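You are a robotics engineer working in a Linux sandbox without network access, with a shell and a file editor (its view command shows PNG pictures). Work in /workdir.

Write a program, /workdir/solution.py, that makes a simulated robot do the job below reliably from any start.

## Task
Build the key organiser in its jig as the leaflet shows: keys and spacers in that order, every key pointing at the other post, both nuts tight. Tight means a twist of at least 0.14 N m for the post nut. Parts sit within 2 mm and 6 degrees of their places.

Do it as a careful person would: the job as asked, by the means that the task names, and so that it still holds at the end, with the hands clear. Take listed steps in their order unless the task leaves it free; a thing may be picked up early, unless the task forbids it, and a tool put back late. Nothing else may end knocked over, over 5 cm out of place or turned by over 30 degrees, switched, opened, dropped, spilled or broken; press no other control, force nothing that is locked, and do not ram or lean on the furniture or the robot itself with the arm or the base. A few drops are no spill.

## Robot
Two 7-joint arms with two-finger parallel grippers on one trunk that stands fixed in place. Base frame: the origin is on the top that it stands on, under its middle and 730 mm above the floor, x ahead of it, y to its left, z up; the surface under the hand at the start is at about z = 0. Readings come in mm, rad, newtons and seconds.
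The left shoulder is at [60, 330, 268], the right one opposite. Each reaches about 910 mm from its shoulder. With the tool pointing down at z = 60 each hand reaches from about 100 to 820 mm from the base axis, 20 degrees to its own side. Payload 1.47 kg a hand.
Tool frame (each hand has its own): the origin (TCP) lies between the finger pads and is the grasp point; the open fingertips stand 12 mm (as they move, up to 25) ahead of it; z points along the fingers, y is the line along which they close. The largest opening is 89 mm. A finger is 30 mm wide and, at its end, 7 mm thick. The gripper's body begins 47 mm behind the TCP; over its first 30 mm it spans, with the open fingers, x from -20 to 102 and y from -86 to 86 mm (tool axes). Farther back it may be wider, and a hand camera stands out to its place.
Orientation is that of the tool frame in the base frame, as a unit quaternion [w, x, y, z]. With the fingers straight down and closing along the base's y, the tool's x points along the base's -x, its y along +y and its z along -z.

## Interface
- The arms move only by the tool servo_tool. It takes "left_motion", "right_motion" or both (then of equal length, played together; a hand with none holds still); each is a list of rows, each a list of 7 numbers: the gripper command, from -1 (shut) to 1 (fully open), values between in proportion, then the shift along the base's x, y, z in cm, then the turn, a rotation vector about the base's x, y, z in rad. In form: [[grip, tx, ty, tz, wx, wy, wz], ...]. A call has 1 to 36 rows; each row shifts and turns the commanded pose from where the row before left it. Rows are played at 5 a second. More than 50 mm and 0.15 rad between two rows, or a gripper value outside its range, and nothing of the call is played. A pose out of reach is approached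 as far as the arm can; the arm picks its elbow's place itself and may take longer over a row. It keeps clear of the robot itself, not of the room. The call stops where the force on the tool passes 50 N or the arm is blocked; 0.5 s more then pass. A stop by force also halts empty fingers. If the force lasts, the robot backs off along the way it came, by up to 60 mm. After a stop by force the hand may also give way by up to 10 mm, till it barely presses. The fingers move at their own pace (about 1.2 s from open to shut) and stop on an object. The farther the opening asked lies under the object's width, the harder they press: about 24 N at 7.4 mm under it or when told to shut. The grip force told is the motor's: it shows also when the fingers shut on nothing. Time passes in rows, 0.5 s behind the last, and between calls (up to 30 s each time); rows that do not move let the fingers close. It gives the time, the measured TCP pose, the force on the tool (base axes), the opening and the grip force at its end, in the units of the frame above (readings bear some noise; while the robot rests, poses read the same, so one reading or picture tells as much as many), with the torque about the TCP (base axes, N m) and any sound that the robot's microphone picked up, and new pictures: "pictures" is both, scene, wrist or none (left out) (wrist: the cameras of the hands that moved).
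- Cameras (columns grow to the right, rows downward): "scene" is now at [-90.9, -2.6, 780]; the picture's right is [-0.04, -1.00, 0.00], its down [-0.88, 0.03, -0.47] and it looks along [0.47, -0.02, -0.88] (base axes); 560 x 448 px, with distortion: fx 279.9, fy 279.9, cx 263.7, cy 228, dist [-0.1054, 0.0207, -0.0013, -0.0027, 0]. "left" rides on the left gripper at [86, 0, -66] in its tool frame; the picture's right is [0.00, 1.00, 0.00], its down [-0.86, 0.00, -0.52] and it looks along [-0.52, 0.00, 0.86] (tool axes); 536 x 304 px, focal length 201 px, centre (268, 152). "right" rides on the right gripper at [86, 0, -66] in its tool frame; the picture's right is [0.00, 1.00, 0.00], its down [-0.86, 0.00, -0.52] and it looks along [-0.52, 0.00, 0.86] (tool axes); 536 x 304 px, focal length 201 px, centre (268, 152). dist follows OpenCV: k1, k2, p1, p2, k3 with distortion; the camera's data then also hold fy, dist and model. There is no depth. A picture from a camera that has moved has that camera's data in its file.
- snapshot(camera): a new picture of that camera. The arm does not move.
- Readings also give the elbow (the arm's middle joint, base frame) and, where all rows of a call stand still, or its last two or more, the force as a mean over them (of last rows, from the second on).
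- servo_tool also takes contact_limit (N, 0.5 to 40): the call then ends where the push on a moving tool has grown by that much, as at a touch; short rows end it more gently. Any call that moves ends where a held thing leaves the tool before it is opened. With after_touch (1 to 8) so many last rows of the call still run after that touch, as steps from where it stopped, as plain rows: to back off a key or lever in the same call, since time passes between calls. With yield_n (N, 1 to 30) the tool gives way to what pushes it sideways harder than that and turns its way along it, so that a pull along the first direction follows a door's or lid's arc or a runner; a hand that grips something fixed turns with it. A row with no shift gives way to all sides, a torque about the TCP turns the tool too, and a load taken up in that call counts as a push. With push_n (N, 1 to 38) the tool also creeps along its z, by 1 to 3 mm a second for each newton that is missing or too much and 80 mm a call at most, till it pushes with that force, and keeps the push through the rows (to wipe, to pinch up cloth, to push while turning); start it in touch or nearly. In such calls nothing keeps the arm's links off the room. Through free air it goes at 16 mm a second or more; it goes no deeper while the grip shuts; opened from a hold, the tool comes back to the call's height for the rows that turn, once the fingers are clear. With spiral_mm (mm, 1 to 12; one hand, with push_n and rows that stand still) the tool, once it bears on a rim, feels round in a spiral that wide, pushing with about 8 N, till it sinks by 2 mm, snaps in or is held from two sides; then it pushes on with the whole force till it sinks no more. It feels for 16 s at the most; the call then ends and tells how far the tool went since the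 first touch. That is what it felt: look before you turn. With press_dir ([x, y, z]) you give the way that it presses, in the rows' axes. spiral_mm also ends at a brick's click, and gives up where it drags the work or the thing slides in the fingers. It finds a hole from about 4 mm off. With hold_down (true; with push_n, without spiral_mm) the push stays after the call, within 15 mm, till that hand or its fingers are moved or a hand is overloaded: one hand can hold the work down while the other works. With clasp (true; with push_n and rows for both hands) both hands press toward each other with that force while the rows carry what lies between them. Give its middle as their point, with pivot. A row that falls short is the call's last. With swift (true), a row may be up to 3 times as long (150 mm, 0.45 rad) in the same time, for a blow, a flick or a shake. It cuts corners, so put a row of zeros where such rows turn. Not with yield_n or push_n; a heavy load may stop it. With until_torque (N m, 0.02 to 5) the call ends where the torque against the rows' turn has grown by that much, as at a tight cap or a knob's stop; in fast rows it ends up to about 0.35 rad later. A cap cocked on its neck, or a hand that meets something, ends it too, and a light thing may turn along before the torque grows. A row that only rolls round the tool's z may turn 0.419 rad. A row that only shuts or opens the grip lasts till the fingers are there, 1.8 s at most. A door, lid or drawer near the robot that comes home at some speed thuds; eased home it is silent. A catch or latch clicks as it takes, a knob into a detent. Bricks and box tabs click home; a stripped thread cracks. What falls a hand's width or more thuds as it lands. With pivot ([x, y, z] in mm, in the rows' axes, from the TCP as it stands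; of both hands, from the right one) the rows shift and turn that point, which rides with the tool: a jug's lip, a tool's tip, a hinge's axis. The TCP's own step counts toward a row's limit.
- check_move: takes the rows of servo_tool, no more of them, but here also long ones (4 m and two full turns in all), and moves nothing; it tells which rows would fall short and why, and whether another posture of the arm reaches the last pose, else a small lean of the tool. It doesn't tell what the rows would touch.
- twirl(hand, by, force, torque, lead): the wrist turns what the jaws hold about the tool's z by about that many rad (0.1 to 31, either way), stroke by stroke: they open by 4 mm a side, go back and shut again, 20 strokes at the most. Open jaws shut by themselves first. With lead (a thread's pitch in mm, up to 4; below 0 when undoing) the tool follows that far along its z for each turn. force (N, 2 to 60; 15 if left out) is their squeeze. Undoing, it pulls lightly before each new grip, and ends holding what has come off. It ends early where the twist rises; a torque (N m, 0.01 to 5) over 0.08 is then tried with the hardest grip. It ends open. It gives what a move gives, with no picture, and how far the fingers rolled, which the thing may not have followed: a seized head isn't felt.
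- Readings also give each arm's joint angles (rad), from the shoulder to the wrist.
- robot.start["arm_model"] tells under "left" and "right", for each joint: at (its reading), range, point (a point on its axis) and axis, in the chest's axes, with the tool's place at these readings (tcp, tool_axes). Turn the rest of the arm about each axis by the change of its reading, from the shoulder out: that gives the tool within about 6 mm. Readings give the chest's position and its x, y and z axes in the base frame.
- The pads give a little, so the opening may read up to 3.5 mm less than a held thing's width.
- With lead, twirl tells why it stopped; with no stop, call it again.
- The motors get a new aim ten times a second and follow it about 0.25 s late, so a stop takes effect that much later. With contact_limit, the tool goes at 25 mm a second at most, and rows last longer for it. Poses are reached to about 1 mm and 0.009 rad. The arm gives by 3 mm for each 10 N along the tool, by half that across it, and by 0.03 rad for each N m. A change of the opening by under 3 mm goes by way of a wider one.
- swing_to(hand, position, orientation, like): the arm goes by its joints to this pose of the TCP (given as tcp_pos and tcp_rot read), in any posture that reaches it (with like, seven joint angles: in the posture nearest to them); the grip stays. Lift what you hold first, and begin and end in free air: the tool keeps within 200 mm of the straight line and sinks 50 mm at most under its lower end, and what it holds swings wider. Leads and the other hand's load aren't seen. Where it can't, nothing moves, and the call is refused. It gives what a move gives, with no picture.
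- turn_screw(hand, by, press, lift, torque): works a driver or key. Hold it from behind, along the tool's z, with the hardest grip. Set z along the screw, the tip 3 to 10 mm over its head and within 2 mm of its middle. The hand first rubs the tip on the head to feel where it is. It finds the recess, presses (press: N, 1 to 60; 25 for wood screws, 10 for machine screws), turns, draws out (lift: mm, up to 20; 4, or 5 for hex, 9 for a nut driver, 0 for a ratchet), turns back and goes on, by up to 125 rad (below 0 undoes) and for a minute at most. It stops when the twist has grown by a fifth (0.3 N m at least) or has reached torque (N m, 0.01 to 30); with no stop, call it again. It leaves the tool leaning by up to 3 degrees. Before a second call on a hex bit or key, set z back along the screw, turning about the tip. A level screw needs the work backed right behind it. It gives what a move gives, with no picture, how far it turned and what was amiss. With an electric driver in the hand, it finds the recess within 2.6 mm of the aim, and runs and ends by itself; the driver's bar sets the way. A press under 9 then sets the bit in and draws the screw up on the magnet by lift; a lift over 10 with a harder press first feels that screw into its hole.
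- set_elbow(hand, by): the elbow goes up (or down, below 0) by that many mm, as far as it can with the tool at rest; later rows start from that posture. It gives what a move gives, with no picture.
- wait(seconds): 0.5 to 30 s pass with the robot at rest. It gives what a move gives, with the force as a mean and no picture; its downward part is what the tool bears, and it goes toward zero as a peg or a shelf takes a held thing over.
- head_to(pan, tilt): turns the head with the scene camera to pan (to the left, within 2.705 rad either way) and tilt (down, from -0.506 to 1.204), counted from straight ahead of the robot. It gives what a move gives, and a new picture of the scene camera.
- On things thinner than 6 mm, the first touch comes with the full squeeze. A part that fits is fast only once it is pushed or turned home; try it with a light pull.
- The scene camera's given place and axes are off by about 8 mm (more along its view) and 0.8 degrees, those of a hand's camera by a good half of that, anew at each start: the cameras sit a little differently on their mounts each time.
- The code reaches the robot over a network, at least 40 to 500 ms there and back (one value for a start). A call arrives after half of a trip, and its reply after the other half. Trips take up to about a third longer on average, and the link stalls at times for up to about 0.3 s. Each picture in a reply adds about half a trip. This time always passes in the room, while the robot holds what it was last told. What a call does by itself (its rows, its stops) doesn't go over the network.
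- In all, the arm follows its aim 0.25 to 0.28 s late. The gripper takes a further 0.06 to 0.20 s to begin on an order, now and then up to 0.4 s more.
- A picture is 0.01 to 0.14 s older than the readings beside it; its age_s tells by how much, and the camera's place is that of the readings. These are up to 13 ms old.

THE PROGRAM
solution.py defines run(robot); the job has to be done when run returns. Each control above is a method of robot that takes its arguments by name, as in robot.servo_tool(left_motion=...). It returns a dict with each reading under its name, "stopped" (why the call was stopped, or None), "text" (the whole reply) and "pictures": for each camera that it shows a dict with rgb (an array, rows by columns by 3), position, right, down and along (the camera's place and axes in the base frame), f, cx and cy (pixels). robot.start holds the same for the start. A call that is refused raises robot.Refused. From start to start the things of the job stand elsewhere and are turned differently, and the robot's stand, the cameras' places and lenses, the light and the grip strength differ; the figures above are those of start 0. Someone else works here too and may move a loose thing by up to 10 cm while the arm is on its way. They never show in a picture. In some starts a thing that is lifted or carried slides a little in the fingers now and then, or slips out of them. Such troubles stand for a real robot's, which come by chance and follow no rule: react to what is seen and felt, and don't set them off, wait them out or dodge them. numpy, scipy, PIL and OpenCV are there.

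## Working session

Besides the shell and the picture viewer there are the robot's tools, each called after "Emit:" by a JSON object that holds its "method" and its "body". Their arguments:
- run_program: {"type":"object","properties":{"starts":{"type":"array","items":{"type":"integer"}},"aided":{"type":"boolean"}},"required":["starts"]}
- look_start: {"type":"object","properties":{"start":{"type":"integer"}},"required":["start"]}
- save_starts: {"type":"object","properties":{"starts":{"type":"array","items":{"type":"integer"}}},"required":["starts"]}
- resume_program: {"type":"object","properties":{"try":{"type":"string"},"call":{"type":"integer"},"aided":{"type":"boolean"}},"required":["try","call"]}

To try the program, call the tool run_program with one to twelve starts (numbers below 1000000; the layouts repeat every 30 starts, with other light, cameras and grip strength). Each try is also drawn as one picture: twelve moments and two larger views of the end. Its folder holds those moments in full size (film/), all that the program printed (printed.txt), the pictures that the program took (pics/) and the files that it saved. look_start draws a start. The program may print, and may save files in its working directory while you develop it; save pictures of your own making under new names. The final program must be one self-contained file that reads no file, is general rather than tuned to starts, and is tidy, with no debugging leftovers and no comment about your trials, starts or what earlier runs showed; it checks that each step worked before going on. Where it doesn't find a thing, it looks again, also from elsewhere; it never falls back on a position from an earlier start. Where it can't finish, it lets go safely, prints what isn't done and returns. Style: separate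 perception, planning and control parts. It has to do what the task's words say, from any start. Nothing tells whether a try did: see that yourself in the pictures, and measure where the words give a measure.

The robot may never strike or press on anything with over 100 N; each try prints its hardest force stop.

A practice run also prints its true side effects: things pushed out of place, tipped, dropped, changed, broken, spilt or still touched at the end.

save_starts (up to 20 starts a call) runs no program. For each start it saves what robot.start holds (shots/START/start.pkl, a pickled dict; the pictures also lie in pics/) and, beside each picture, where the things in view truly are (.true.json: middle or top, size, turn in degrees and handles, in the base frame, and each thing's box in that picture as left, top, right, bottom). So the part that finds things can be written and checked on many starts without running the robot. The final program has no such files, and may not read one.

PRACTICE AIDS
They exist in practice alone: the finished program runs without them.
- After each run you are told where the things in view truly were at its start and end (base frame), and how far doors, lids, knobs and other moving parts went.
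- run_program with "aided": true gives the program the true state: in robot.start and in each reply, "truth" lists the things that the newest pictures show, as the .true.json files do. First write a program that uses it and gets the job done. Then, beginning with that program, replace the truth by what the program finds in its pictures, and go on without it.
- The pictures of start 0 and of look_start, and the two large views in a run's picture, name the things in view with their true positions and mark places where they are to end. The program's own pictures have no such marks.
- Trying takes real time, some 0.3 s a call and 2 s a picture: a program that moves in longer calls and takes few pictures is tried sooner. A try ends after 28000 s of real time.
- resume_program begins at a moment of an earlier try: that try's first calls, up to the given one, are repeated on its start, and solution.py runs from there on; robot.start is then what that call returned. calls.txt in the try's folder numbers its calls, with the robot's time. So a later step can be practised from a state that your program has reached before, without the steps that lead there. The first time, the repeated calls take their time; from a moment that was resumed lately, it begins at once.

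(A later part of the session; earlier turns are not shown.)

```bash
cd /workdir; cat src/g_job.py
```

```text
# ======================================================================================
# The job
# ======================================================================================

# Where to hold a camera when looking for parts, in the mat's frame.
LOOKOUTS = [(-20, 210), (-20, -210), (-130, -190), (50, 240), (50, -260), (-110, 0), (-130, 200), (60, 0),
            (-120, -300), (-190, -80), (0, -400), (0, 400), (-190, 80), (-40, -100), (-40, 100)]
LOOKOUT_HEIGHT = 235.0
KIT = ((KEY, 5), (SPACER, 5), (COVER, 1), (NUT, 2))

# Torques in N m. A nut is tight from 0.14 on; a weak grip may slip before the higher ones.
RUN_DOWN_TORQUES = (0.19, 0.19, 0.17, 0.15)
FIRM_TORQUE = 0.25
PROOF_TORQUE = 0.15


@dataclass
class Step:
    """One part of the leaflet: what it is, which post it goes on, and over how many others."""
    kind: Kind
    colour: str
    by_ring: bool
    layer: int

    def __str__(self):
        name = f"{self.colour} key" if self.kind is KEY else self.kind.name
        post = "both posts" if self.kind is COVER else "the post by the ring" if self.by_ring else "the far post"
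        return f"{name} on {post} (layer {self.layer + 1})"

    @property
    def sides(self):
        return ("left", "right") if self.kind in (KEY, COVER) else ("right", "left")

    def takes(self, part):
        return part.kind is self.kind and part.colour == self.colour


def leaflet_steps():
    steps = []
    for layer, (colour, by_ring) in enumerate(LEAFLET):
        steps += [Step(KEY, colour, by_ring, layer), Step(SPACER, "black", not by_ring, layer)]
    steps.append(Step(COVER, "leather", False, len(LEAFLET)))
    return steps + [Step(NUT, "steel", by_ring, len(LEAFLET) + 1) for by_ring in (True, False)]


class Job:
    def __init__(self, robot):
        self.robot = robot
        self.arms = {side: Arm(robot, side) for side in BASES}
        self.room = None
        self.failed_places, self.failed_aims, self.overviews = [], [], []
        steps = leaflet_steps()
        putting = [(f"put the {step}", partial(self.do, step)) for step in steps]
        self.to_do = [("find the work", self.get_ready), *putting[:-3],
                      ("line up the keys", lambda: self.line_up_keys(self.use("left"))), *putting[-3:],
                      *((f"tighten the {step}", partial(self.firm_up, step)) for step in steps[-2:])]

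    def run(self):
        while self.to_do:
            name, action = self.to_do[0]
            action()
            self.to_do.pop(0)
            print("done:", name)

    def use(self, side):
        """Makes way for one arm, and sees the room as its camera does."""
        for other in self.arms.values():
            if other.side != side:
                other.park()
        arm = self.arms[side]
        self.room.mat, self.room.jig = arm.mat or self.room.mat, arm.jig or self.room.jig
        return arm

    # ---- getting to know the table

    def get_ready(self):
        mat = find_mat([View(self.robot.start["pictures"]["scene"])], range(-24, 25, 3))
        for arm in self.arms.values():
            arm.park()
        for pan in (0.0, -0.5, 0.5):
            if mat is None:
                mat = find_mat([View(self.robot.head_to(pan=pan, tilt=1.05)["pictures"]["scene"])], range(-90, 90, 3))
        if mat is None:
            raise Failure("the mat was not found")
        self.room = Room(mat)
        for side in self.arms:
            self.calibrate(self.use(side))
        for lookout in LOOKOUTS[:6]:
            self.survey(lookout)
            if all(sum(part.kind is kind for part in self.room.parts) >= count for kind, count in KIT):
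                break
        self.room.rests = [part for part in self.room.parts if part.kind is not NUT]

    def measure_mat(self, arm):
        """Views the mat with the hand turned in many ways, and yields its pose with the views; anew when asked."""
        side, sign, guess = arm.side, WINDING[arm.side], self.room.mat
        arm.ask_opening(FULLY_OPEN)
        for extra in (0, 12, 25):
            eye = guess.place((0, 180 * sign, LOOKOUT_HEIGHT + extra))
            views = [arm.view_from(holding(side, CAMERA_IN_TOOL, eye, outward(side, eye) + 35 * sign, CAMERA_DOWN))]
            mat = views[0] and find_mat(views, guess.yaw + np.arange(-8, 9))
            if mat is None:
                continue
            for yaw, pitch in ((0, 0), (45, 31), (90, 0), (135, -12), (180, 0), (225, 28), (270, 0)):
                aim = wound(side, mat.place((0, 0, 85 + extra + abs(pitch) / 2)), mat.yaw + sign * yaw, pitch)
                if aim and arm.can_reach(aim):
                    views.append(arm.move(aim, look=True))
            mat = calibrate_views(views, mat)
            if mat:
                yield mat, views

    def calibrate(self, arm):
        """Finds the camera's mount, and the places of the mat and the jig as this arm has them."""
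        for mat, views in self.measure_mat(arm):
            jig = find_jig(views[1:], mat)
            if jig:
                arm.mount, arm.mat, arm.jig = views[0].mount, mat, jig
                return
        raise Failure(f"the {arm.side} camera did not find the mat's grid and the jig")

    def follow_board(self, arm):
        """The board that bears the mat and the jig lies loose, so it is measured again after a mishap."""
        mat, _ = next(self.measure_mat(arm), (arm.mat, None))
        motion = mat @ arm.mat.inverse()
        if length(motion.place(self.room.post(False)) - self.room.post(False)) > 1 or abs(motion.yaw) > 0.5:
            print("the board has moved")
            self.room.move_along(motion)
            for other in self.arms.values():
                other.mat, other.jig = motion @ other.mat, motion @ other.jig
            self.use(arm.side)

    def survey(self, lookout):
        side = "left" if lookout[1] > 0 else "right"
        arm = self.use(side)
        eye = self.room.mat.place((*lookout, LOOKOUT_HEIGHT))
        self.look_down(arm, eye, usual_yaws(side, eye))

    def look_down(self, arm, eye, yaws):
        """Looks straight down from a place with the first yaw in reach, and notes the parts there."""
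        arm.ask_opening(FULLY_OPEN)
        for yaw in yaws:
            view = arm.view_from(viewpoint(arm.side, self.room, eye, yaw))
            if view:
                self.room.update(view, find_parts(view, self.room))
                self.overviews.append(view)
                return view
        return None

    def doubts(self, part):
        """How often this step has failed at the part's place."""
        return sum(part.distance(place) < 15 for place in self.failed_places)

    def promise(self, part):
        """How good a choice a part is. One that has fallen on the jig is in the way, so it comes first."""
        return (part.score + self.room.on_jig(part.pose.origin, 15)) * 0.75 ** self.doubts(part)

    def locate(self, step, side):
        """Finds a part for the step and measures it closely. Where none is sure, it looks all over the table."""
        lookouts = sorted(LOOKOUTS, key=lambda lookout: length(
            (self.room.mat.place((*lookout, 0)) - self.arms[side].pose.origin)[:2]))
        self.overviews = []
        for _ in range(6):
            while lookouts and not any(self.promise(part) > 0.35 for part in filter(step.takes, self.room.parts)):
                self.survey(lookouts.pop(0))
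            guesses = list(filter(step.takes, self.room.parts)) or [
                stray for view in self.overviews for stray in find_strays(view, self.room, step.kind, step.colour)]
            if not guesses:
                break
            guess = max(guesses, key=self.promise)
            arm = self.use(side)
            if self.doubts(guess) >= 2 and (step.kind is not NUT or self.room.on_jig(guess.pose.origin, 15)):
                self.shove(arm, guess)
            part = self.inspect(arm, step, guess)
            if part:
                return part
            self.failed_places.append(guess.pose.origin)
        raise Failure("no such part was found")

    def inspect(self, arm, step, guess):
        """Looks at a part from close by and from more than one side; after a failure, from other places."""
        doubts = self.doubts(guess)
        eye = guess.pose.origin + 150 * UP + min(doubts, 1) * 40 * toward(137.5 * doubts)
        yaws = usual_yaws(arm.side, eye)
        above = self.look_down(arm, eye, yaws if step.kind is NUT else flat_yaws(arm.side, guess)[doubts % 2:] + yaws)
        near = [part for part in self.room.parts if step.takes(part) and part.distance(guess.pose.origin) < 25]
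        if above is None or not near:
            return None
        rough, yaw = max(near, key=lambda part: part.score), arm.aim.yaw
        if step.kind is NUT:
            aside = [arm.view_from(viewpoint(arm.side, self.room, eye + turn("z", yaw) @ shift, yaw))
                     for shift in ((0, 105, 0), (80, 0, 0), (0, -105, 0))]
            part = measure_nut([above, *filter(None, aside)], rough, self.room)
        else:
            over = at_height(rough.pose.origin, max(rough.pose.origin[2] + 72, 98))
            close = arm.view_from(wound(arm.side, over, yaw))
            part = close and measure_flat([above, close], rough)
        return part if part and part.score > 0.18 else None

    # ---- handling parts

    def do(self, step):
        """Tries a step till it has worked. A try that only readies the part doesn't count as a failure."""
        self.failed_places, self.failed_aims = [], []
        failures, mishap = 0, None
        for _ in range(30):
            side = step.sides[failures % 3 == 2]
            try:
                if isinstance(mishap, Lost):
                    if self.recover(step, side):
                        return
                elif mishap:
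                    self.follow_board(self.use(side))
                mishap = None
                if self.attempt(step, side):
                    return
            except Failure as failure:
                print(f"{step}: {failure}")
                self.let_go(self.arms[side])
                failures, mishap = failures + (not isinstance(failure, Lost)), failure
                if failures == 10:
                    break
        raise DeadEnd("it did not work in several tries")

    def recover(self, step, side):
        """Looks where a lost part has gone. If it has fallen onto its post, the step goes on from there."""
        arm = self.use(side)
        self.look_down(arm, at_height(arm.pose.origin, 215), usual_yaws(side, arm.pose.origin))
        self.follow_board(arm)
        seat = seat_of(self.room, step.kind, step.by_ring, step.layer)
        post = at_height(self.room.post(step.by_ring), seat.origin[2])
        view = self.look_down(arm, post + 150 * UP, usual_yaws(side, post))
        colour = view and colour_name(view, Pose(post))
        if colour not in (("black", "white") if step.kind is NUT else (step.colour,)):
            return False
        self.room.stack_height = LAYER * step.layer + step.kind.height
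        arm.travel(jig_aim(side, self.room, seat.origin, FULLY_OPEN).lifted())
        if step.kind is NUT:
            self.reach_for_nut(arm, seat, self.height_on_post(arm, NUT, seat))
            self.screw_down(arm, seat)
        else:
            self.check_seat(arm, step.kind, seat)
        return True

    def attempt(self, step, side):
        part = self.locate(step, side)
        arm = self.use(side)
        self.failed_places.append(part.pose.origin)
        grasp = self.choose_grasp(arm, part)
        self.failed_aims.append(grasp.aim)
        held = self.pick(arm, part, grasp)
        del self.failed_places[-1], self.failed_aims[-1]
        if grasp.release_pitch is not None:
            self.set_down(arm, part, held, grasp.release_pitch)
            return False
        return self.mount(arm, step, part, held)

    def choose_grasp(self, arm, part):
        """The best grip in reach; one that has failed before comes last."""
        plan = nut_grasps if part.kind is NUT else flat_grasps
        best = next(plan(arm.side, self.room, part), None)
        if best and part.distance(BASES[arm.side]) < NEAR_BASE and not arm.can_reach(best.aim.raised(-3)):
            arm.turn_elbow_out(part.pose.origin)
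        out_of_reach = []
        for avoided in (self.failed_aims, []):
            for grasp in plan(arm.side, self.room, part):
                if not any(map(grasp.aim.is_like, avoided + out_of_reach)):
                    if arm.can_reach(grasp.aim.raised(-3)):
                        return grasp
                    out_of_reach.append(grasp.aim)
        raise Failure(f"the {arm.side} hand can't get at it")

    def shove(self, arm, part):
        """Pushes a part that leans or lies hemmed in toward open ground, each time with another stroke."""
        for start, end in shoves(arm.side, self.room, part):
            if not any(map(start.is_like, self.failed_aims)) and arm.can_reach(start, end):
                self.failed_aims.append(start)
                self.descend(arm, start, 0)
                arm.feel(end.position - start.position, 5)
                arm.nudge(3 * unit(start.position - end.position))
                arm.rise()
                return

    def pick(self, arm, part, grasp):
        """Grips a part and lifts it; returns its pose in the tool's frame."""
        self.descend(arm, grasp.aim, grasp.width + grasp.spare)
        if not arm.shut_on(grasp.width):
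            arm.open(grasp.width + grasp.spare)
            raise Failure("the fingers did not get it")
        held = arm.pose.inverse() @ part.pose
        self.room.forget(part)
        arm.nudge(3 * UP)
        arm.move(grasp.aim.lifted())
        square = POINTING_DOWN if part.kind is COVER else held.axes
        return Pose(held.origin * (1, 0, 1), square)

    @staticmethod
    def descend(arm, aim, opening, depth=16):
        """Brings the open fingers down around something, feeling for what may be in their way."""
        arm.ask_opening(opening)
        above = aim.raised(depth)
        if length((arm.pose.origin - above.position)[:2]) < 8 and abs(arm.aim.yaw - above.yaw) < 20:
            arm.move(above.raised(max(arm.pose.origin[2] - above.position[2], 0)), above)
        else:
            arm.travel(above)
        arm.settle(above, 1.0)
        touched = arm.lower(arm.pose.origin[2] - aim.position[2] - 2, 5)
        if touched and arm.pose.origin[2] > aim.position[2] + 4.5:
            raise Failure("the fingers met something on their way down")
        arm.settle(aim)

    def set_down(self, arm, part, held, pitch=0.0):
        """Lays the held part on a free place of the mat."""
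        for aim in release_aims(arm.side, self.room, held, part.kind, pitch):
            if arm.can_reach(aim.raised(1), replace(aim, pitch=-15).raised(12)):
                arm.travel(aim.raised(14))
                arm.lower(16, 3, step=2.0)
                pose = arm.pose @ held
                arm.open(arm.opening + 14)
                arm.rise()
                self.room.parts.append(replace(part, pose=pose, score=2.0))
                return
        raise Failure("there is no place to set it down")

    def let_go(self, arm):
        """Leaves the hand empty and clear of the work, whatever has gone wrong."""
        try:
            arm.rise()
            if arm.held_width:
                self.set_down(arm, Part(SPACER, "", Pose()), Pose((0, 0, 22), POINTING_DOWN))
                self.room.parts.pop()
        except Failure as failure:
            print(failure)

    # ---- work at the jig

    def mount(self, arm, step, part, held):
        """Puts the held part on its post, and tells whether it did; a part that is badly held is set down."""
        kind, seat = step.kind, seat_of(self.room, step.kind, step.by_ring, step.layer)
        aim, _ = threading_aim(arm.side, self.room, kind, held, seat)
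        held_now = aim and self.check_grip(arm, kind, held, aim)
        if not held_now:
            self.set_down(arm, part, held)
            return False
        if not self.thread(arm, kind, held_now, seat):
            arm.rise()
            self.set_down(arm, part, held)
            raise Failure("its hole did not go over the post")
        self.room.stack_height = LAYER * step.layer + kind.height
        if kind is NUT:
            self.screw_down(arm, seat)
            return True
        arm.slide_down(seat.origin[2] + held.origin[2])
        arm.open(kind.width + 7)
        self.check_seat(arm, kind, seat, upside_down=held.axes[2, 2] > 0)
        return True

    @staticmethod
    def check_grip(arm, kind, held, aim):
        """Carries the part over its post and sees how it lies in the fingers; None if it has slid there."""
        seen, score = measure_held(arm.travel(aim.raised(16), look=True), kind, held)
        if abs(seen.origin[0] - held.origin[0]) > 2.6 or score < 0.1:
            print(f"the {kind.name} has slid in the fingers")
            return None
        return Pose((0.7 * held.origin + 0.3 * seen.origin) * (1, 0, 1), seen.axes if kind is KEY else held.axes)

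    def thread(self, arm, kind, held, seat):
        """Gets the held part's hole over the post. A nut sinks so little that the post's top is felt for first."""
        aim, mouth = threading_aim(arm.side, self.room, kind, held, seat)
        if kind is NUT:
            beside = replace(aim, position=aim.position + 5.5 * aim.pose.axes[:, 1])
            arm.move(beside.raised(6))
            height = arm.touch_down(beside, 4.0)
            if height is None:
                return False
            aim = aim.raised(height)
            arm.nudge(3 * UP)
        arm.move(aim.raised(5))
        arm.settle(aim.raised(3.5), 0.8)
        return arm.find_post(aim, mouth, 1.2 if kind is NUT else 2.0)

    def check_seat(self, arm, kind, seat, upside_down=False):
        """Sees that a flat part is all the way down and turned the right way, and mends what isn't."""
        if self.height_on_post(arm, kind, seat) > 2.6:
            self.press_home(arm, kind, seat)
        if kind is KEY:
            self.check_key(arm, seat @ Pose(axes=turn("x", 180 * upside_down)))

    def height_on_post(self, arm, kind, seat):
        """Lifts the hand off a part, and sees how high that sits over its seat."""
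        height, score = measure_on_post(arm.rise(look=True), kind, seat)
        for yaw in usual_yaws(arm.side, seat.origin)[:3]:
            if score > 0.18:
                break
            view = arm.view_from(wound(arm.side, at_height(seat.origin, TRAVEL_HEIGHT + 10), yaw))
            height, score = measure_on_post(view, kind, seat) if view else (height, score)
        if score <= 0.18:
            raise Lost("it is not on its post")
        return height

    def press_home(self, arm, kind, seat):
        """Pushes down a part that sticks, with a fingertip on each side of its post."""
        aim = jig_aim(arm.side, self.room, seat.place((kind.hole, 0, kind.height / 2)), 12)
        arm.ask_opening(12)
        arm.travel(aim.lifted())
        arm.settle(aim.lifted(), 1.0)
        home = arm.slide_down(aim.position[2] - 1)
        arm.rise()
        if not home:
            raise DeadEnd(f"the {kind.name} sticks on its post")

    def check_key(self, arm, seat):
        """Sees that the topmost key points at the other post, and turns it there if it doesn't."""
        for _ in range(3):
            yaw = arm.aim.yaw
            aim = holding(arm.side, CAMERA_IN_TOOL, seat.place((25, -75, 0)) + 125 * UP - 30 * toward(yaw), yaw)
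            view = arm.view_from(aim and aim.lifted())
            turned = abs(measure_key_turn(view, seat)[0]) if view else 10
            if turned < 4:
                return
            self.line_up_keys(arm, turned)

    def line_up_keys(self, arm, turned=5.0):
        """Pinches the blades lightly between the posts, which turns them all into line."""
        opening = BLADE_WIDTH + 8 + 90 * np.sin(np.radians(turned))
        aim = jig_aim(arm.side, self.room, self.room.jig.origin - (POST_LENGTH - 1) * UP, BLADE_WIDTH)
        for wider in (0, 15, 30):
            with suppress(Failure):
                self.descend(arm, aim, opening + wider, depth=34)
                arm.open(BLADE_WIDTH - 1)
                in_line = arm.opening < BLADE_WIDTH + 2.5
                arm.open(BLADE_WIDTH + 10)
                if in_line:
                    arm.rise()
                    return
            arm.rise()
        print("the keys could not be pinched into line")

    def screw_down(self, arm, seat):
        """Turns the nut between the fingers till it is tight, and sees that it has then come down on the cover."""
        down = False
        for torque in RUN_DOWN_TORQUES:
            tight = arm.screw(10 if down else 46, torque)
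            arm.open(NUT.width + 12)
            height = self.height_on_post(arm, NUT, seat)
            down = height < 2.6
            if tight and down:
                return
            self.reach_for_nut(arm, seat, height)
            if tight:
                arm.unscrew(3)
        raise DeadEnd("the nut does not come tight")

    def reach_for_nut(self, arm, seat, height=0.0):
        fingertips = seat.origin + (max(height, 0) - NUT_GRIP_DEPTH + 0.6) * UP
        for spare in (12, 20, 30):
            with suppress(Failure):
                return self.descend(arm, jig_aim(arm.side, self.room, fingertips, NUT.width), NUT.width + spare)
            arm.rise()
        raise DeadEnd("the fingers don't get around the nut on the post")

    def firm_up(self, step):
        """Gives a nut its last turn once both are on, since one may slacken the other."""
        arm = self.use(step.sides[0])
        seat = seat_of(self.room, NUT, step.by_ring, step.layer)
        for _ in range(3):
            self.reach_for_nut(arm, seat)
            tight = arm.screw(3, FIRM_TORQUE, HARDEST_GRIP) or arm.screw(3, PROOF_TORQUE, HARDEST_GRIP)
            arm.open(NUT.width + 12)
            arm.rise()
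            if tight:
                return
        raise DeadEnd("the nut does not take the torque")


def run(robot):
    job = Job(robot)
    try:
        job.run()
    except (Failure, DeadEnd, robot.Refused) as failure:
        print("stopped:", failure)
        print("not done:", "; ".join(name for name, _ in job.to_do))
    for arm in job.arms.values():
        job.let_go(arm)
        arm.park()
```

```bash
cd /workdir; cat src/e_planning.py
```

```text
# ======================================================================================
# Planning
# ======================================================================================

BASES = {"left": vec(60, 330, 0), "right": vec(60, -330, 0)}
WINDING = {"left": 1, "right": -1}
BASE_RADIUS = 68.0
NEAR_BASE = 240.0
TRAVEL_HEIGHT = 114.0
CAMERA_DOWN = 31.0
FULLY_OPEN = 89.0
NUT_GRIP_DEPTH = 3.1
SHOVE = 40.0


@dataclass
class Aim:
    """A pose of the tool. Its yaw is not wrapped, so it also tells how the wrist is wound."""
    position: np.ndarray
    yaw: float
    pitch: float = 0.0

    @property
    def pose(self):
        return Pose(self.position, tool_axes(self.yaw, self.pitch))

    def raised(self, by):
        return replace(self, position=self.position + by * UP)

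    def lifted(self):
        return self.raised(max(TRAVEL_HEIGHT - self.position[2], 0))

    def is_like(self, other):
        return (length(self.position - other.position) < 8 and abs(self.yaw - other.yaw) < 10
                and abs(self.pitch - other.pitch) < 5)


@dataclass
class Grasp:
    """Where to grip a part, how wide it is there, and how much wider to open for it.

    A grip that is not fit for the post comes with the pitch to set the part down with.
    """
    aim: Aim
    width: float
    spare: float
    release_pitch: float = None


class Room:
    """What is known of the table: the mat, the jig, the loose parts and the rests that they lay on."""

    def __init__(self, mat):
        self.mat, self.jig = mat, None
        self.parts, self.rests = [], []
        self.stack_height = 0.0

    def post(self, by_ring):
        return self.jig.place((POST_GAP * (0.5 - by_ring), 0, 0))

    def on_mat(self, points, margin=0.0):
        return np.all(np.abs(self.mat.local(points)[..., :2]) < MAT_HALF + margin, axis=-1)

    def on_jig(self, points, margin=0.0):
        x, y, _ = np.moveaxis(self.jig.local(points), -1, 0)
        (x0, x1), (y0, y1) = JIG_EXTENT
        return (x > x0 - margin) & (x < x1 + margin) & (y > y0 - margin) & (y < y1 + margin)

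    def on_strap(self, points, margin=0.0):
        x, y, _ = np.abs(np.moveaxis(self.jig.local(points), -1, 0))
        return np.hypot(np.maximum(x - 34, 0), y) < COVER.width / 2 + margin

    def floor(self, points, margin=0.0):
        """The height of what a part would lie on."""
        back, closed = MAT_HEIGHT + BACK_HEIGHT, LAYER * len(LEAFLET) + COVER.height
        on_cover = self.on_strap(points, margin) & (self.stack_height >= closed)
        return np.select([on_cover, self.on_jig(points, margin), self.on_mat(points, margin)],
                         [back + closed, back, MAT_HEIGHT], 0.0)

    def top(self, points, without=None, margin=1.2):
        """The height of all that stands on the table. The leaflet leans back from behind the mat."""
        def near(spots, radius):
            return length(points[..., None, :2] - np.array(spots)[:, :2]).min(axis=-1) < radius + margin

        def on_rest(part):
            return np.all(np.abs(part.pose.local(points)[..., :2]) < vec(part.kind.rest, 7) + margin, axis=-1)

        flat_stack = min(self.stack_height, LAYER * len(LEAFLET) + COVER.height)
        posts = [self.post(False), self.post(True)]
        things = [(self.on_strap(points, margin), MAT_HEIGHT + BACK_HEIGHT + flat_stack),
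                  (near(posts, NUT.width / 2), MAT_HEIGHT + BACK_HEIGHT + self.stack_height),
                  (near(posts, 4), self.jig.origin[2])]
        things += [(on_rest(part), MAT_HEIGHT + REST_HEIGHT) for part in self.rests]
        for part in self.parts:
            if without is None or part.distance(without.pose.origin) > 12:
                tallest = NUT.width if part.kind is NUT else REST_HEIGHT + LAYER - 1
                things.append((near(part.spine, part.kind.width / 2 + 1), self.floor(part.pose.origin) + tallest))
        leaflet = 1.5 * (self.mat.local(points)[..., 0] - MAT_HALF[0] - 15)
        return np.max([self.floor(points, margin), leaflet, *(there * height for there, height in things)], axis=0)

    def clearance(self, aim, opening, without=None):
        points = aim.pose.place(hand_points(opening))
        return float((points[:, 2] - self.top(points, without)).min())

    def in_sight(self, points, eye):
        """Whether the points lie on the working part of the table, and neither arm's column hides them."""
        x = self.mat.local(points)[..., 0]
        seen = (x < MAT_HALF[0] + 18) & (points[..., 0] > 80)
        ray = (eye - points)[..., :2]
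        for base in BASES.values():
            offset = (base - points)[..., :2]
            share = np.clip(np.sum(offset * ray, axis=-1) / np.maximum(np.sum(ray * ray, axis=-1), 1e-6), 0, 1)
            seen &= length(offset - share[..., None] * ray) > BASE_RADIUS + 8
        return seen

    def is_fixture(self, point, eye):
        """Whether what an eye sees toward this point is the stack on a post, or the ring."""
        heights = np.arange(0, self.stack_height + 4, 2) - POST_LENGTH
        spots = self.jig.place([(RING_PLACE, 0, -POST_LENGTH), *product((-POST_GAP / 2, POST_GAP / 2), [0], heights)])
        return length(np.cross(spots - eye, unit(point - eye))).min() < 11

    def behind_stack(self, points, eye):
        """Whether an eye's line toward each point meets the back or what is built on it."""
        rays = (points - eye) / (points - eye)[..., 2:]
        heights = self.jig.origin[2] - np.linspace(-5, POST_LENGTH, 5)
        return np.any([self.on_strap(eye + (z - eye[2]) * rays, 3) for z in heights], axis=0)

    def move_along(self, motion):
        """Takes the rests, and the parts on the mat, along with a motion of the board."""
        self.rests = [replace(rest, pose=motion @ rest.pose) for rest in self.rests]
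        self.parts = [replace(part, pose=motion @ part.pose) if self.on_mat(part.pose.origin) else part
                      for part in self.parts]

    def update(self, view, found):
        """Takes over what a view from above shows, and keeps what it could not show."""
        eye = view.pose.origin

        def replaced(part):
            shown = (view.sees(view.project(part.pose.origin + 24 * RING)).all()
                     and part.distance(eye) < eye[2] - MAT_HEIGHT - 20
                     and self.in_sight(part.pose.origin, eye))
            return shown or any(other.distance(part.pose.origin) < 15 for other in found)

        self.parts = [part for part in self.parts if not replaced(part)] + found

    def forget(self, part):
        self.parts = [other for other in self.parts if other.distance(part.pose.origin) > 12]

    def free_spots(self, side):
        """Places on the mat with room all round, the handiest first."""
        spots = self.mat.place(plane_points(np.arange(-110, 91, 20.0), np.arange(-300, 301, 20.0)).reshape(-1, 3))
        around = spots[:, None] + np.concatenate([radius * RING for radius in (0, 12, 24, 35, 46, 55)])
        spots = spots[np.all(self.top(around) < MAT_HEIGHT + 1, axis=1)]
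        cost = np.abs(length(spots - BASES[side]) - 340) + 0.8 * self.mat.local(spots)[:, 0]
        return spots[np.argsort(cost)]


def hand_points(opening):
    """Points on the fingers, the gripper's body and the wrist, in the tool's frame."""
    tip = finger_reach(opening)
    fingers = [(x, side * (opening / 2 + share * thickness), tip - back)
               for x, side, share, (back, thickness) in product(np.linspace(-15, 15, 7), (-1, 1), (0, 0.5, 1),
                                                                ((0, 7), (8, 7), (16, 11), (30, 14), (45, 24)))]
    body = list(product(np.linspace(-20, 102, 7), np.linspace(-86, 86, 9), (-47, -77)))
    wrist = [46 * spoke - back * UP for spoke, back in product(RING[::2], (77, 110, 150, 200, 250))]
    return np.array(fingers + body + wrist)


def outward(side, position):
    return heading(position - BASES[side])


def wound(side, position, yaw, pitch=0.0):
    """The aim with this yaw within the wrist's range, which ends where the camera faces the arm's own base."""
    winding = (WINDING[side] * (yaw - outward(side, position))) % 360
    leans_on_table = pitch > 40 and 115 < winding < 245
    if 14 < winding < 346 and not leans_on_table:
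        return Aim(np.array(position, float), outward(side, position) + WINDING[side] * winding, pitch)
    return None


def holding(side, point_in_tool, target, yaw, pitch=0.0):
    """The aim that brings a point of the tool to a target."""
    return wound(side, target - tool_axes(yaw, pitch) @ point_in_tool, yaw, pitch)


def viewpoint(side, room, eye, yaw):
    """The aim that has the camera look straight down from this place, or from as much higher as keeps it clear."""
    aim = holding(side, CAMERA_IN_TOOL, eye, yaw, CAMERA_DOWN)
    return aim and aim.raised(max(0.0, 16 - room.clearance(aim, FULLY_OPEN)))


def usual_yaws(side, position):
    return [outward(side, position) + WINDING[side] * winding for winding in (90, 50, 30, 130, 180, 270, 320)]


def either_way(side, yaw):
    """A yaw and its opposite, the handier one first."""
    return sorted((yaw, yaw + 180), key=lambda yaw: abs(wrap(yaw - 90 * WINDING[side])))


def flat_yaws(side, part):
    """The yaws to grip a flat part with; a key's blade is best turned toward the camera."""
    if part.kind is KEY:
        return [part.pose.yaw + 180, part.pose.yaw]
    if part.kind is COVER:
        return either_way(side, part.pose.yaw)
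    return [WINDING[side] * yaw for yaw in (90, 60, 120, 30, 150, 0, 180, 210, 240, 270)]


def flat_grasps(side, room, part):
    """Grips on a flat part's rim, with the fingertips just under it. Those off its middle serve to move it."""
    kind, middle = part.kind, part.pose.origin
    for (offset, width), spare, yaw in product(kind.grips, (12, 6), flat_yaws(side, part)):
        place = middle + offset * toward(part.pose.yaw if kind.period else yaw)
        tips = max(middle[2] - kind.height / 2 - (0.9 if width == kind.width else 6), room.floor(middle) + 0.4)
        aim = wound(side, at_height(place, tips + finger_reach(width)), yaw)
        if aim and room.clearance(aim, width + spare, part) > 0:
            yield Grasp(aim, width, spare, 0.0 if offset else None)


def shoves(side, room, part):
    """Strokes of the shut fingers that push a part out of a tight place, the lowest and freest first."""
    options = []
    for angle, aside in product(part.pose.yaw + np.arange(0, 360, 22.5), (0, -10, 10)):
        way, middle = toward(angle), at_height(part.pose.origin, MAT_HEIGHT + finger_reach(0))
        stroke = np.outer(np.arange(-13, SHOVE, 5) - part.reach(-way), way) + middle + aside * toward(angle + 90)
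        ahead = part.spine[:, None, None] + np.outer((15, 30, 45, 60), way)[:, None] + part.kind.width / 2 * RING
        for yaw in either_way(side, angle + 90):
            aims = [wound(side, place, yaw) for place in stroke]
            if all(aims) and room.on_mat(ahead).all():
                lift = 0.8 - min(room.clearance(aim, 0, part) for aim in aims)
                crowding = room.top(ahead, part, margin=0).mean() - MAT_HEIGHT
                options.append((lift + crowding + abs(aside) / 10, aims[0].raised(lift), aims[-1].raised(lift)))
                break
    return [option[1:] for option in sorted(options, key=lambda option: option[0])]


def nut_grasps(side, room, nut):
    """Grips on a nut, the best first: one fit for the post, else those that leave it nearest to upright."""
    middle, cap = nut.pose.origin, nut.pose.axes[:, 2]
    yaws = [WINDING[side] * yaw for yaw in (90, 60, 120, 30, 150, 0, 180, 210, 240, 270, -30, -60)]
    if cap[2] > 0.7:
        for spare, yaw in product((12, 6), yaws):
            aim = holding(side, vec(0, 0, finger_reach(NUT.width) - NUT_GRIP_DEPTH), middle, yaw)
            if aim and room.clearance(aim, NUT.width + spare, nut) > 1:
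                yield Grasp(aim, NUT.width, spare)
    lying = abs(cap[2]) < 0.7
    options = []
    for aim in deepest_aims(side, room, nut, (heading(cap), heading(cap) + 180) if lying else yaws, NUT.width + 9):
        held = aim.pose.inverse() @ nut.pose
        if grip_length(held) >= 4:
            cost, release = best_release(held, aim.pitch, nut.doubtful)
            options.append((cost + abs(aim.pitch) / 40 + abs(held.origin[0]) / 8 - grip_length(held) / 4,
                            Grasp(aim, NUT.width, 9, release)))
    yield from (grasp for cost, grasp in sorted(options, key=lambda option: option[0]) if np.isfinite(cost))
    if lying:
        for aim in deepest_aims(side, room, nut, (heading(cap) + 90, heading(cap) - 90), NUT.height + 9):
            yield Grasp(aim, NUT.height, 9, aim.pitch)


def deepest_aims(side, room, nut, yaws, opening):
    """For each lean of the hand and each place along the fingers' width: the deepest grip that has room."""
    for pitch, offset, yaw in product((0, -12, 15, -20, -28, 30, 45, 60), (0, -5, 5, -9, 9, -12, 12, -14, 14), yaws):
        aims = (holding(side, vec(offset, 0, finger_reach(opening) - depth), nut.pose.origin, yaw, pitch)
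                for depth in range(5, -2, -1))
        yield from islice((aim for aim in aims if aim and room.clearance(aim, opening, nut) > 0.5), 1)


def grip_length(held):
    """How much of a held nut's height lies between the pads."""
    line = held.place(np.outer(np.linspace(-4.5, 4.5, 19), UP))
    edge = finger_reach(NUT.width) - 2.3 * abs(held.axes[0, 2])
    return 9 * np.mean((np.abs(line[:, 0]) < 14) & (line[:, 2] < edge))


def lowest_points(held, kind, pitch):
    """The heights of a held part's and of the hand's lowest points, against the TCP's."""
    axes = tool_axes(0, pitch)
    rims = np.concatenate([kind.width / 2 * RING + z * UP for z in (-kind.height / 2, kind.height / 2)])
    return (held.place(rims) @ axes[2]).min(), (hand_points(kind.width) @ axes[2]).min()


def best_release(held, grip_pitch, keep_attitude):
    """The pitch that sets a held nut down nearest to upright and where it will stay, with a cost."""
    options = [(np.inf, None)]
    for pitch in [grip_pitch] if keep_attitude else [grip_pitch, *range(-20, 69, 4)]:
        tilt = angle_between(tool_axes(0, pitch) @ held.axes[:, 2], UP)
        part_low, hand_low = lowest_points(held, NUT, pitch)
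        fall = max(part_low - hand_low, 0)
        for rank, (rest, allowed, most_fall) in enumerate(((0, 28, 8), (90, 11, 3.5), (180, 15, 8))):
            if abs(tilt - rest) <= allowed and fall <= most_fall:
                options.append((20 * rank + abs(tilt - rest) / 10 + fall / 2 + max(pitch - 50, 0) / 15, pitch))
    return min(options, key=lambda option: option[0])


def release_aims(side, room, held, kind, pitch):
    """Aims that set a held part down on a free place of the mat."""
    low = min(lowest_points(held, kind, pitch))
    for spot, winding in product(room.free_spots(side)[:24:3], (80, 50, 110, 280)):
        aim = holding(side, held.origin, spot, outward(side, spot) + WINDING[side] * winding, pitch)
        if aim:
            aim = replace(aim, position=at_height(aim.position, spot[2] - low))
            if room.clearance(aim.raised(1), kind.width + 14) > 0:
                yield aim


def seat_of(room, kind, by_ring, layer):
    """The pose that a part is to end in. A key points at the other post."""
    z = room.jig.origin[2] - POST_LENGTH + LAYER * layer + kind.height / 2
    yaw = room.jig.yaw + (0 if by_ring else 180)
    place = room.jig.origin if kind is COVER else room.post(by_ring)
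    return Pose.level(at_height(place - kind.hole * toward(yaw), z), yaw)


def threading_aim(side, room, kind, held, seat):
    """The aim that has a held part's hole at the top of its post, and that hole's mouth in the tool's frame."""
    mouth = held.place((kind.hole, 0, 0)) + kind.height / 2 * UP
    target = at_height(seat.place((kind.hole, 0, 0)), room.jig.origin[2])
    yaw = seat.yaw - heading(tool_axes(0, 0) @ held.axes[:, 0]) if kind.period else room.jig.yaw
    yaws = [yaw] if kind is KEY else either_way(side, yaw)
    return next(filter(None, (holding(side, mouth, target, yaw) for yaw in yaws)), None), mouth


def jig_aim(side, room, fingertips, opening):
    """The aim that has the fingertips at this place, closing across the line of the posts."""
    place = fingertips + finger_reach(opening) * UP
    return next(filter(None, (wound(side, place, yaw) for yaw in either_way(side, room.jig.yaw))))
```

```bash
cd /workdir; cat src/f_control.py; cat src/z_debug.py; cat dev/x_trouble.py
```

```text
# ======================================================================================
# Control
# ======================================================================================

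PARKED = {side: Aim(vec(270, 450 * sign, 250), 90.0 * sign) for side, sign in WINDING.items()}
PARKED_JOINTS = [-0.5, -0.6, 0.0, 2.6, 0.0, 1.1, -2.1]
ELBOW_OUT_JOINTS = [0.8, -1.3, -0.9, 3.0, -0.9, 1.4, -0.8]
MOST_ROWS = 36
HARDEST_GRIP = 60


class Arm:
    """One arm with its gripper and its camera. Every move starts from the pose that was last measured."""

    def __init__(self, robot, side):
        self.robot, self.side = robot, side
        self.mount = Mount()
        self.mat = self.jig = None
        self.grip, self.held_width = 1.0, None
        self._read(robot.start)

    def _read(self, reply):
        def reading(name):
            return np.array(reply[f"{self.side}_{name}"], float)

        self.reply = reply
        self.pose = Pose(reading("tcp_pos"), Rotation.from_quat(np.roll(reading("tcp_rot"), -1)).as_matrix())
        self.opening, self.force, self.joints = float(reading("grip_width")), reading("force"), reading("joint angles")

    def _call(self, control, **arguments):
        try:
            self._read(control(**arguments))
        except self.robot.Refused as refusal:
            raise Failure(f"the {self.side} arm refused a move ({refusal})") from None

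    @property
    def aim(self):
        """The measured pose; the last joint tells how the wrist is wound."""
        about = outward(self.side, self.pose.origin) + WINDING[self.side] * (np.degrees(self.joints[6]) + 180)
        yaw = about + wrap(heading(self.pose.axes[:, 1]) - 90 - about)
        back = -self.pose.axes[:, 2]
        return Aim(self.pose.origin, yaw, float(np.degrees(np.arctan2(back @ toward(yaw), back[2]))))

    def _way_to(self, aim):
        """The shift and the rotation vector from the measured pose to an aim."""
        return aim.position - self.pose.origin, Rotation.from_matrix(aim.pose.axes @ self.pose.axes.T).as_rotvec()

    def _is_near(self, aim):
        shift, rotation = self._way_to(aim)
        return length(shift) < 7 and length(rotation) < 0.08

    def _row(self, shift=(0, 0, 0), rotation=(0, 0, 0)):
        return [self.grip, *(float(mm) / 10 for mm in shift), *map(float, rotation)]

    def _rows(self, aims, stretch=1.0):
        """Rows that lead through the aims, each within the limits of a row times the stretch."""
        step, turn_step = 45.0 * stretch, 7.6 * stretch
        rows, start, pose = [], self.aim, self.pose
        for goal in aims:
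            distance = length(goal.position - start.position)
            swing = np.hypot(goal.yaw - start.yaw, goal.pitch - start.pitch)
            askew = np.degrees(Rotation.from_matrix(pose.axes @ start.pose.axes.T).magnitude())
            swing += askew * max(swing / turn_step, 1)
            if distance < 0.05 and swing < 0.05:
                continue
            count = int(max(distance / step, swing / turn_step)) + 1
            for share in np.arange(1, count + 1) / count:
                following = Aim(*(a + share * (b - a) for a, b in zip(astuple(start), astuple(goal)))).pose
                rows.append(self._row(following.origin - pose.origin,
                                      Rotation.from_matrix(following.axes @ pose.axes.T).as_rotvec()))
                pose = following
            start = goal
        return rows or [self._row()]

    def _play(self, rows, pictures=None, **options):
        """Plays rows, and tells whether a touch or anything else stopped them."""
        for first in range(0, len(rows), MOST_ROWS):
            options[f"{self.side}_motion"] = rows[first:first + MOST_ROWS]
            if pictures and first + MOST_ROWS >= len(rows):
                options["pictures"] = pictures
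            self._call(self.robot.servo_tool, **options)
            if self.held_width and self.opening < self.held_width - 5:
                self.held_width = None
                raise Lost(f"it slipped out of the {self.side} hand")
            if self.reply["stopped"]:
                return True
        return False

    def _route(self, aim):
        """Up, across and down."""
        here, height = self.aim, max(aim.position[2], TRAVEL_HEIGHT)
        route = [here.lifted()] if here.position[2] < TRAVEL_HEIGHT - 8 else []
        return route + [replace(aim, position=at_height(aim.position, height))] + [aim] * int(height > aim.position[2])

    def can_reach(self, *aims):
        """Whether the arm can travel to the first aim and go straight on through the others."""
        route = self._route(aims[0]) + list(aims[1:])
        for stretch in (1, 1.5, 2.2, 3.3):
            rows = self._rows(route, stretch)
            if len(rows) <= MOST_ROWS:
                break
        try:
            return "fall short" not in self.robot.check_move(**{f"{self.side}_motion": rows})["text"]
        except self.robot.Refused:
            return False

    def move(self, *aims, look=False):
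        """Goes through the aims in free air; with look, returns the camera's view at the end."""
        pause = [self._row()] * 2
        for rows in (self._rows(aims) + pause * look, pause):
            if self._play(rows, "wrist" if look else None):
                break
            if self._is_near(aims[-1]):
                return self._view() if look else None
        raise Failure(f"the {self.side} hand did not arrive ({self.reply['stopped'] or 'out of reach'})")

    def travel(self, aim, look=False):
        return self.move(*self._route(aim), look=look)

    def view_from(self, aim):
        """The camera's view from an aim, or None where the arm doesn't get there."""
        try:
            return self.travel(aim, look=True) if aim and self.can_reach(aim) else None
        except Lost:
            raise
        except Failure:
            return None

    def _view(self):
        return View(self.reply["pictures"][self.side], self.mount, self.pose, self.opening)

    def nudge(self, shift, rotation=(0, 0, 0)):
        self._play([self._row(shift, rotation)])

    def settle(self, aim, tolerance=0.5):
        """Creeps up on an aim, since the joints don't follow the last millimetre of a move."""
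        for _ in range(8):
            shift, rotation = self._way_to(aim)
            if self.force[2] > 3:
                shift[2] = max(shift[2], 0.7)
            if length(shift[:2]) < tolerance and abs(shift[2]) < tolerance + 0.1 and length(rotation) < 0.008:
                return
            self.nudge(0.6 * shift, 0.6 * rotation)
        if length(self._way_to(aim)[0]) > 3:
            raise Failure(f"the {self.side} hand fell short of its aim")

    def feel(self, shift, limit, step=3.0):
        """Goes straight on, slowly, and tells whether it met so much force."""
        count = int(length(shift) / step) + 1
        return self._play([self._row(shift / count)] * count, contact_limit=limit)

    def lower(self, depth, limit, step=3.0):
        return self.feel(-depth * UP, limit, step)

    def rise(self, look=False):
        return self.move(self.aim.lifted(), look=look)

    def ask_opening(self, opening):
        """Sets the opening that the fingers take during the next move."""
        self.grip = float(np.clip(2 * opening / FULLY_OPEN - 1, -1, 1))

    def open(self, opening):
        self.held_width = None
        self.ask_opening(opening)
        self._play([self._row()])

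    def shut_on(self, width):
        """Shuts the fingers and tells whether they hold something of this width."""
        self.open(0)
        self.held_width = width if -2.0 < self.opening - width < 1.5 else None
        return self.held_width is not None

    def park(self):
        """Takes the hand out of the other's way, and its elbow back into the usual posture."""
        parked = PARKED[self.side]
        if length(self.pose.origin - parked.position) > 20 or abs(self.aim.yaw - parked.yaw) > 10:
            self.ask_opening(FULLY_OPEN)
            with suppress(Failure):
                self.travel(parked)
        if max(abs(self.joints[2]), abs(self.joints[4])) > 0.7 or length(self.pose.origin - parked.position) > 60:
            with suppress(Failure):
                self.move(self.aim.raised(max(200 - self.pose.origin[2], 0)))
                self._swing(parked, PARKED_JOINTS)

    def turn_elbow_out(self, place):
        """Takes, over a place near the arm's own base, the posture that keeps the wrist clear of that base."""
        sign, way = WINDING[self.side], outward(self.side, place)
        aim = Aim(BASES[self.side] + 190 * toward(way) + 180 * UP, way + 90 * sign)
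        with suppress(Failure):
            self.travel(aim)
            self._swing(aim, [ELBOW_OUT_JOINTS[0] - sign * np.radians(way), *ELBOW_OUT_JOINTS[1:]])

    def _swing(self, aim, joints):
        self._call(self.robot.swing_to, hand=self.side, position=aim.position.tolist(), like=list(map(float, joints)),
                   orientation=np.roll(Rotation.from_matrix(aim.pose.axes).as_quat(), 1).tolist())

    def touch_down(self, aim, reach):
        """Goes down from over an aim till it touches, and tells how far over the aim that was; None without a touch."""
        self.settle(aim.raised(reach), 1.0)
        touched = self.lower(2 * reach, 3, step=0.8)
        return self.pose.origin[2] - aim.position[2] if touched or self.force[2] > 2.5 else None

    def find_post(self, aim, mouth, depth):
        """Feels the held part's hole onto the post, whose top it meets at this aim, and sinks it by the depth."""
        target = aim.pose.place(mouth)
        touches = 0
        for _ in range(70):
            hole = self.pose.place(mouth)
            gap = hole[2] - target[2]
            if gap < -depth:
                return True
            sweep = max(touches - 3, 0)
            miss = (target + 0.45 * np.sqrt(sweep) * toward(137.5 * sweep) - hole)[:2]
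            if self.force[2] > 2.5:
                touches += 1
                self.nudge((*0.7 * miss, 0.4 if self.force[2] > 6 else 0))
            elif length(miss) > 0.6 and gap > -0.8:
                self.nudge((*0.6 * miss, -0.15))
            else:
                self.nudge((*0.3 * miss, -0.7))
        return False

    def slide_down(self, z):
        """Lowers a part along its post till it or the fingertips bear, and tells whether the TCP got near to z."""
        for _ in range(5):
            self.lower(self.pose.origin[2] - z + 0.5, 6)
            if self.pose.origin[2] - z < 3.2:
                return True
            self.nudge((*np.clip(0.15 * self.force[:2], -1, 1), 0.5))
        return False

    def _twirl(self, by, torque, force):
        self.held_width = None
        lead = float(np.copysign(THREAD_LEAD, by))
        self._call(self.robot.twirl, hand=self.side, by=by, lead=lead, torque=torque, force=force)
        self.ask_opening(self.opening)

    def screw(self, most, torque, force=15):
        """Turns the nut between the fingers by so many rad at most, and tells whether it took the torque."""
        while most > 1:
            self._twirl(min(most, 31), torque, force)
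            if self.reply["stopped"]:
                return "torque asked" in self.reply["stopped"]
            most -= max(abs(self.reply["fingers rolled"]), 1)
        return False

    def unscrew(self, by):
        self._twirl(-by, 0.3, HARDEST_GRIP)


# ---- development only
import pickle, time, traceback
_LOG = open('log.txt', 'w'); _PICS = []; _ROBOT = [None]; _T = [0]
np.set_printoptions(suppress=True, precision=2, linewidth=200)
def dbg(*a):
    _LOG.write('[%6.1f] ' % _T[0] + ' '.join(str(np.round(x, 2)) if isinstance(x, (float, np.floating, np.ndarray)) else str(x) for x in a) + '\n'); _LOG.flush()
_print = print
def print(*a):
    dbg('PRINT', *a)
    if not str(a[0]).startswith('done'): _print('[%d]' % _T[0], *a)
_read0 = Arm._read
def _read(self, reply):
    _read0(self, reply); _T[0] = reply.get('time', 0)
    if reply.get('stopped') and 'touch' not in reply['stopped'] and 'as much as was asked' not in reply['stopped']: dbg('  STOP', self.side, reply['stopped'][:150], self.pose.origin, self.force)
    for l in reply['text'].split('\n'):
        if 'out of reach' in l or 'sound' in l or 'heard' in l or 'microphone' in l: dbg('  TEXT', l[:200])
Arm._read = _read
_view0 = Arm._view
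def _view(self):
    v = _view0(self); v.id = len(_PICS); v.truth = self.reply.get('truth') or []
    d = dict(self.reply['pictures'][self.side]); d.update(side=self.side, tcp=(self.pose.origin, self.pose.axes), opening=self.opening, truth=v.truth, mount=(self.mount.pose.origin, self.mount.pose.axes), lift=self.mount.lift, t=_T[0], q=self.joints, load=self.held_width,
        mat=self.mat and (self.mat.origin, self.mat.axes), jig=self.jig and (self.jig.origin, self.jig.axes))
    _PICS.append(d)
    with open('pics.pkl', 'ab') as f: pickle.dump(d, f)
    return v
Arm._view = _view
def _near(v, p, r=25):
    return [(t['name'][:12], t['centre'], t.get('yaw'), t.get('tilt')) for t in sorted(v.truth, key=lambda t: length(np.array(t.get('centre', [0, 0, 0])) - p))[:2] if 'centre' in t and length(np.array(t['centre']) - p) < r]
def _wrap(name, report, cls=None):
    f = getattr(cls, name) if cls else globals()[name]
    def g(*a, **k):
        t = _T[0]; r = f(*a, **k)
        try: dbg(name, *report(r, *a), '(%.0fs)' % (_T[0] - t))
        except Exception as e: dbg(name, 'dbg error', repr(e))
        return r
    setattr(cls, name, g) if cls else globals().__setitem__(name, g)
_wrap('apply', lambda r, s: (r and r.origin, s.support, s.numbers[:6], s.mat.origin, s.mat.yaw, [len(x[0]) for x in s.sightings]), Calibration)
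_wrap('find_jig', lambda r, v, m: (r.origin, r.yaw))
_wrap('find_parts', lambda r, v, room: ('#%d' % v.id, '; '.join(f"{p.name} {np.round(p.pose.origin[:2]).astype(int)} {p.score:.2f}" for p in r)))
_wrap('measure_flat', lambda r, v, p: ('#%d' % v[0].id, r.name, r.pose.origin, r.pose.yaw, 'up', r.pose.axes[2, 2], 'score', r.score, _near(v[-1], r.pose.origin, 15)))
_wrap('measure_nut', lambda r, v, p, room: ('#%d+%d' % (v[0].id, len(v)), r.pose.origin, r.pose.axes[:, 2], 'score', r.score, r.doubtful, hole_darkness(v, r.pose, room), hole_darkness(v, r.pose @ Pose(axes=turn('x', 180)), room), _near(v[-1], r.pose.origin, 15)))
_wrap('measure_held', lambda r, v, k, e: ('#%d' % v.id, k.name, 'expected', e.origin, e.yaw, 'seen', r[0].origin, r[0].yaw, 'score', r[1], 'w', v.opening, 'tool', v.tool.origin, [(n, v.tool.local(c).round(1).tolist(), y, t) for n, c, y, t in _near(v, v.tool.place(e.origin), 18)[:1]]))
_wrap('measure_on_post', lambda r, v, k, s: ('#%d' % v.id, k.name, 'height', r[0], 'score', r[1], colour_name(v, s.shifted(k.height / 2 * UP)), [(t['name'][:9], t['centre'], t['yaw'], t['tilt']) for t in v.truth if 'centre' in t and length((np.array(t['centre']) - s.origin)[:2]) < 75 and t['centre'][2] > 30 and ('key' in t['name'] and 'organiser' not in t['name'] or abs(t['centre'][2] - s.origin[2]) < 2.5)]))
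_wrap('measure_key_turn', lambda r, v, s: ('#%d' % v.id, r[0], 'score', r[1]))
_wrap('find_post', lambda r, a, aim, m, d: (r, a.pose.place(m) - aim.pose.place(m), a.force), Arm)
_wrap('slide_down', lambda r, a, z: (r, a.force), Arm)
_wrap('shut_on', lambda r, a, k: (r, a.opening, a.pose.origin, round(a.aim.yaw), round(a.aim.pitch), a.force, a.reply[a.side + '_finger_force']), Arm)
_wrap('touch_down', lambda r, a, aim, h: (r, a.force), Arm)
_wrap('line_up_keys', lambda r, j, a, *t: (t,), Job)
_wrap('shove', lambda r, j, a, p: (p.name, p.pose.origin, j.failed_aims[-1:], a.pose.origin), Job)
_wrap('turn_elbow_out', lambda r, a, p: (a.joints,), Arm)
_wrap('follow_board', lambda r, j, a: (a.mat.origin, a.jig.origin, a.jig.yaw), Job)
_wrap('find_strays', lambda r, v, room, k, c: ('#%d' % v.id, c, [(p.pose.origin.round().tolist(), round(p.score, 2)) for p in r]))
_wrap('recover', lambda r, j, *a: (r,), Job)
_wrap('press_home', lambda r, j, a, *t: (), Job)
_wrap('open', lambda r, a, w: (w, a.opening, a.pose.origin, a.force), Arm) if 1 else None
_wrap('_twirl', lambda r, a, b, t, f: (b, t, f, a.force, a.reply.get(a.side + '_ft_torque'), a.pose.origin, round(a.aim.yaw), a.reply.get('fingers rolled'), a.reply.get('strokes'), a.opening), Arm)
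_wrap('set_down', lambda r, j, a, p, h, pitch=0: (pitch, h.origin, a.pose.origin, round(a.aim.yaw)), Job)
_wrap('park', lambda r, a: (a.side, a.joints), Arm) if False else None
_run0 = run
def run(robot):
    t = time.time()
    try: _run0(robot)
    except Exception:
        dbg(traceback.format_exc()); _print(traceback.format_exc()[-600:])
    dbg('END real', time.time() - t)

import random
_RNG = random.Random()
_PLAN = {}
_check0 = Job.check_grip
_COUNT = {}
def _check(arm, kind, held, aim):
    if not _PLAN:
        _RNG.seed(int(1000 * sum(arm.robot.start['left_tcp_pos']) + 77 * arm.mount.pose.origin[0] * 1000))
        _PLAN.update({('key', _RNG.randrange(5)): 1, ('spacer', _RNG.randrange(5)): 1, _RNG.choice([('cover', 0), ('nut', 0), ('nut', 1)]): 1})
        dbg('PLAN', _PLAN)
    n = _COUNT[kind.name] = _COUNT.get(kind.name, -1) + 1
    if (kind.name, n) in _PLAN:
        f = _RNG.uniform(0.1, 0.8); a, b = arm.aim, aim.lifted()
        arm.move(Aim(a.position + f * (b.position - a.position), a.yaw + f * (b.yaw - a.yaw), 0))
        r = arm.robot.servo_tool(**{arm.side + '_motion': [[2 * (kind.width + 6) / 89 - 1, 0, 0, 0, 0, 0, 0]]})
        dbg('INJECT drop', kind.name, f, arm.pose.origin)
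    return _check0(arm, kind, held, aim)
Job.check_grip = staticmethod(_check)

_do0 = Job.do
_N = [0]
def _do(self, step):
    _do0(self, step); _N[0] += 1
    if _N[0] == 1: _N.append(_RNG.choice([2, 5, 8, 9, 11, 99, 99, 99, 99, 99]))
    if _N[0] == _N[1]:
        arm = self.use('right'); d = _RNG.uniform(4, 22)
        p = self.room.jig.place((-50, -42, 0)); way = self.room.jig.axes[:, 1]
        aim = wound('right', at_height(p, 45), self.room.jig.yaw - 180)
        self.descend(arm, aim, 0); arm.feel(way * 14, 3); arm.feel(way * d, 20); dbg('INJECT push', d, arm.force); arm.nudge(-5 * way); arm.rise()
Job.do = _do
```

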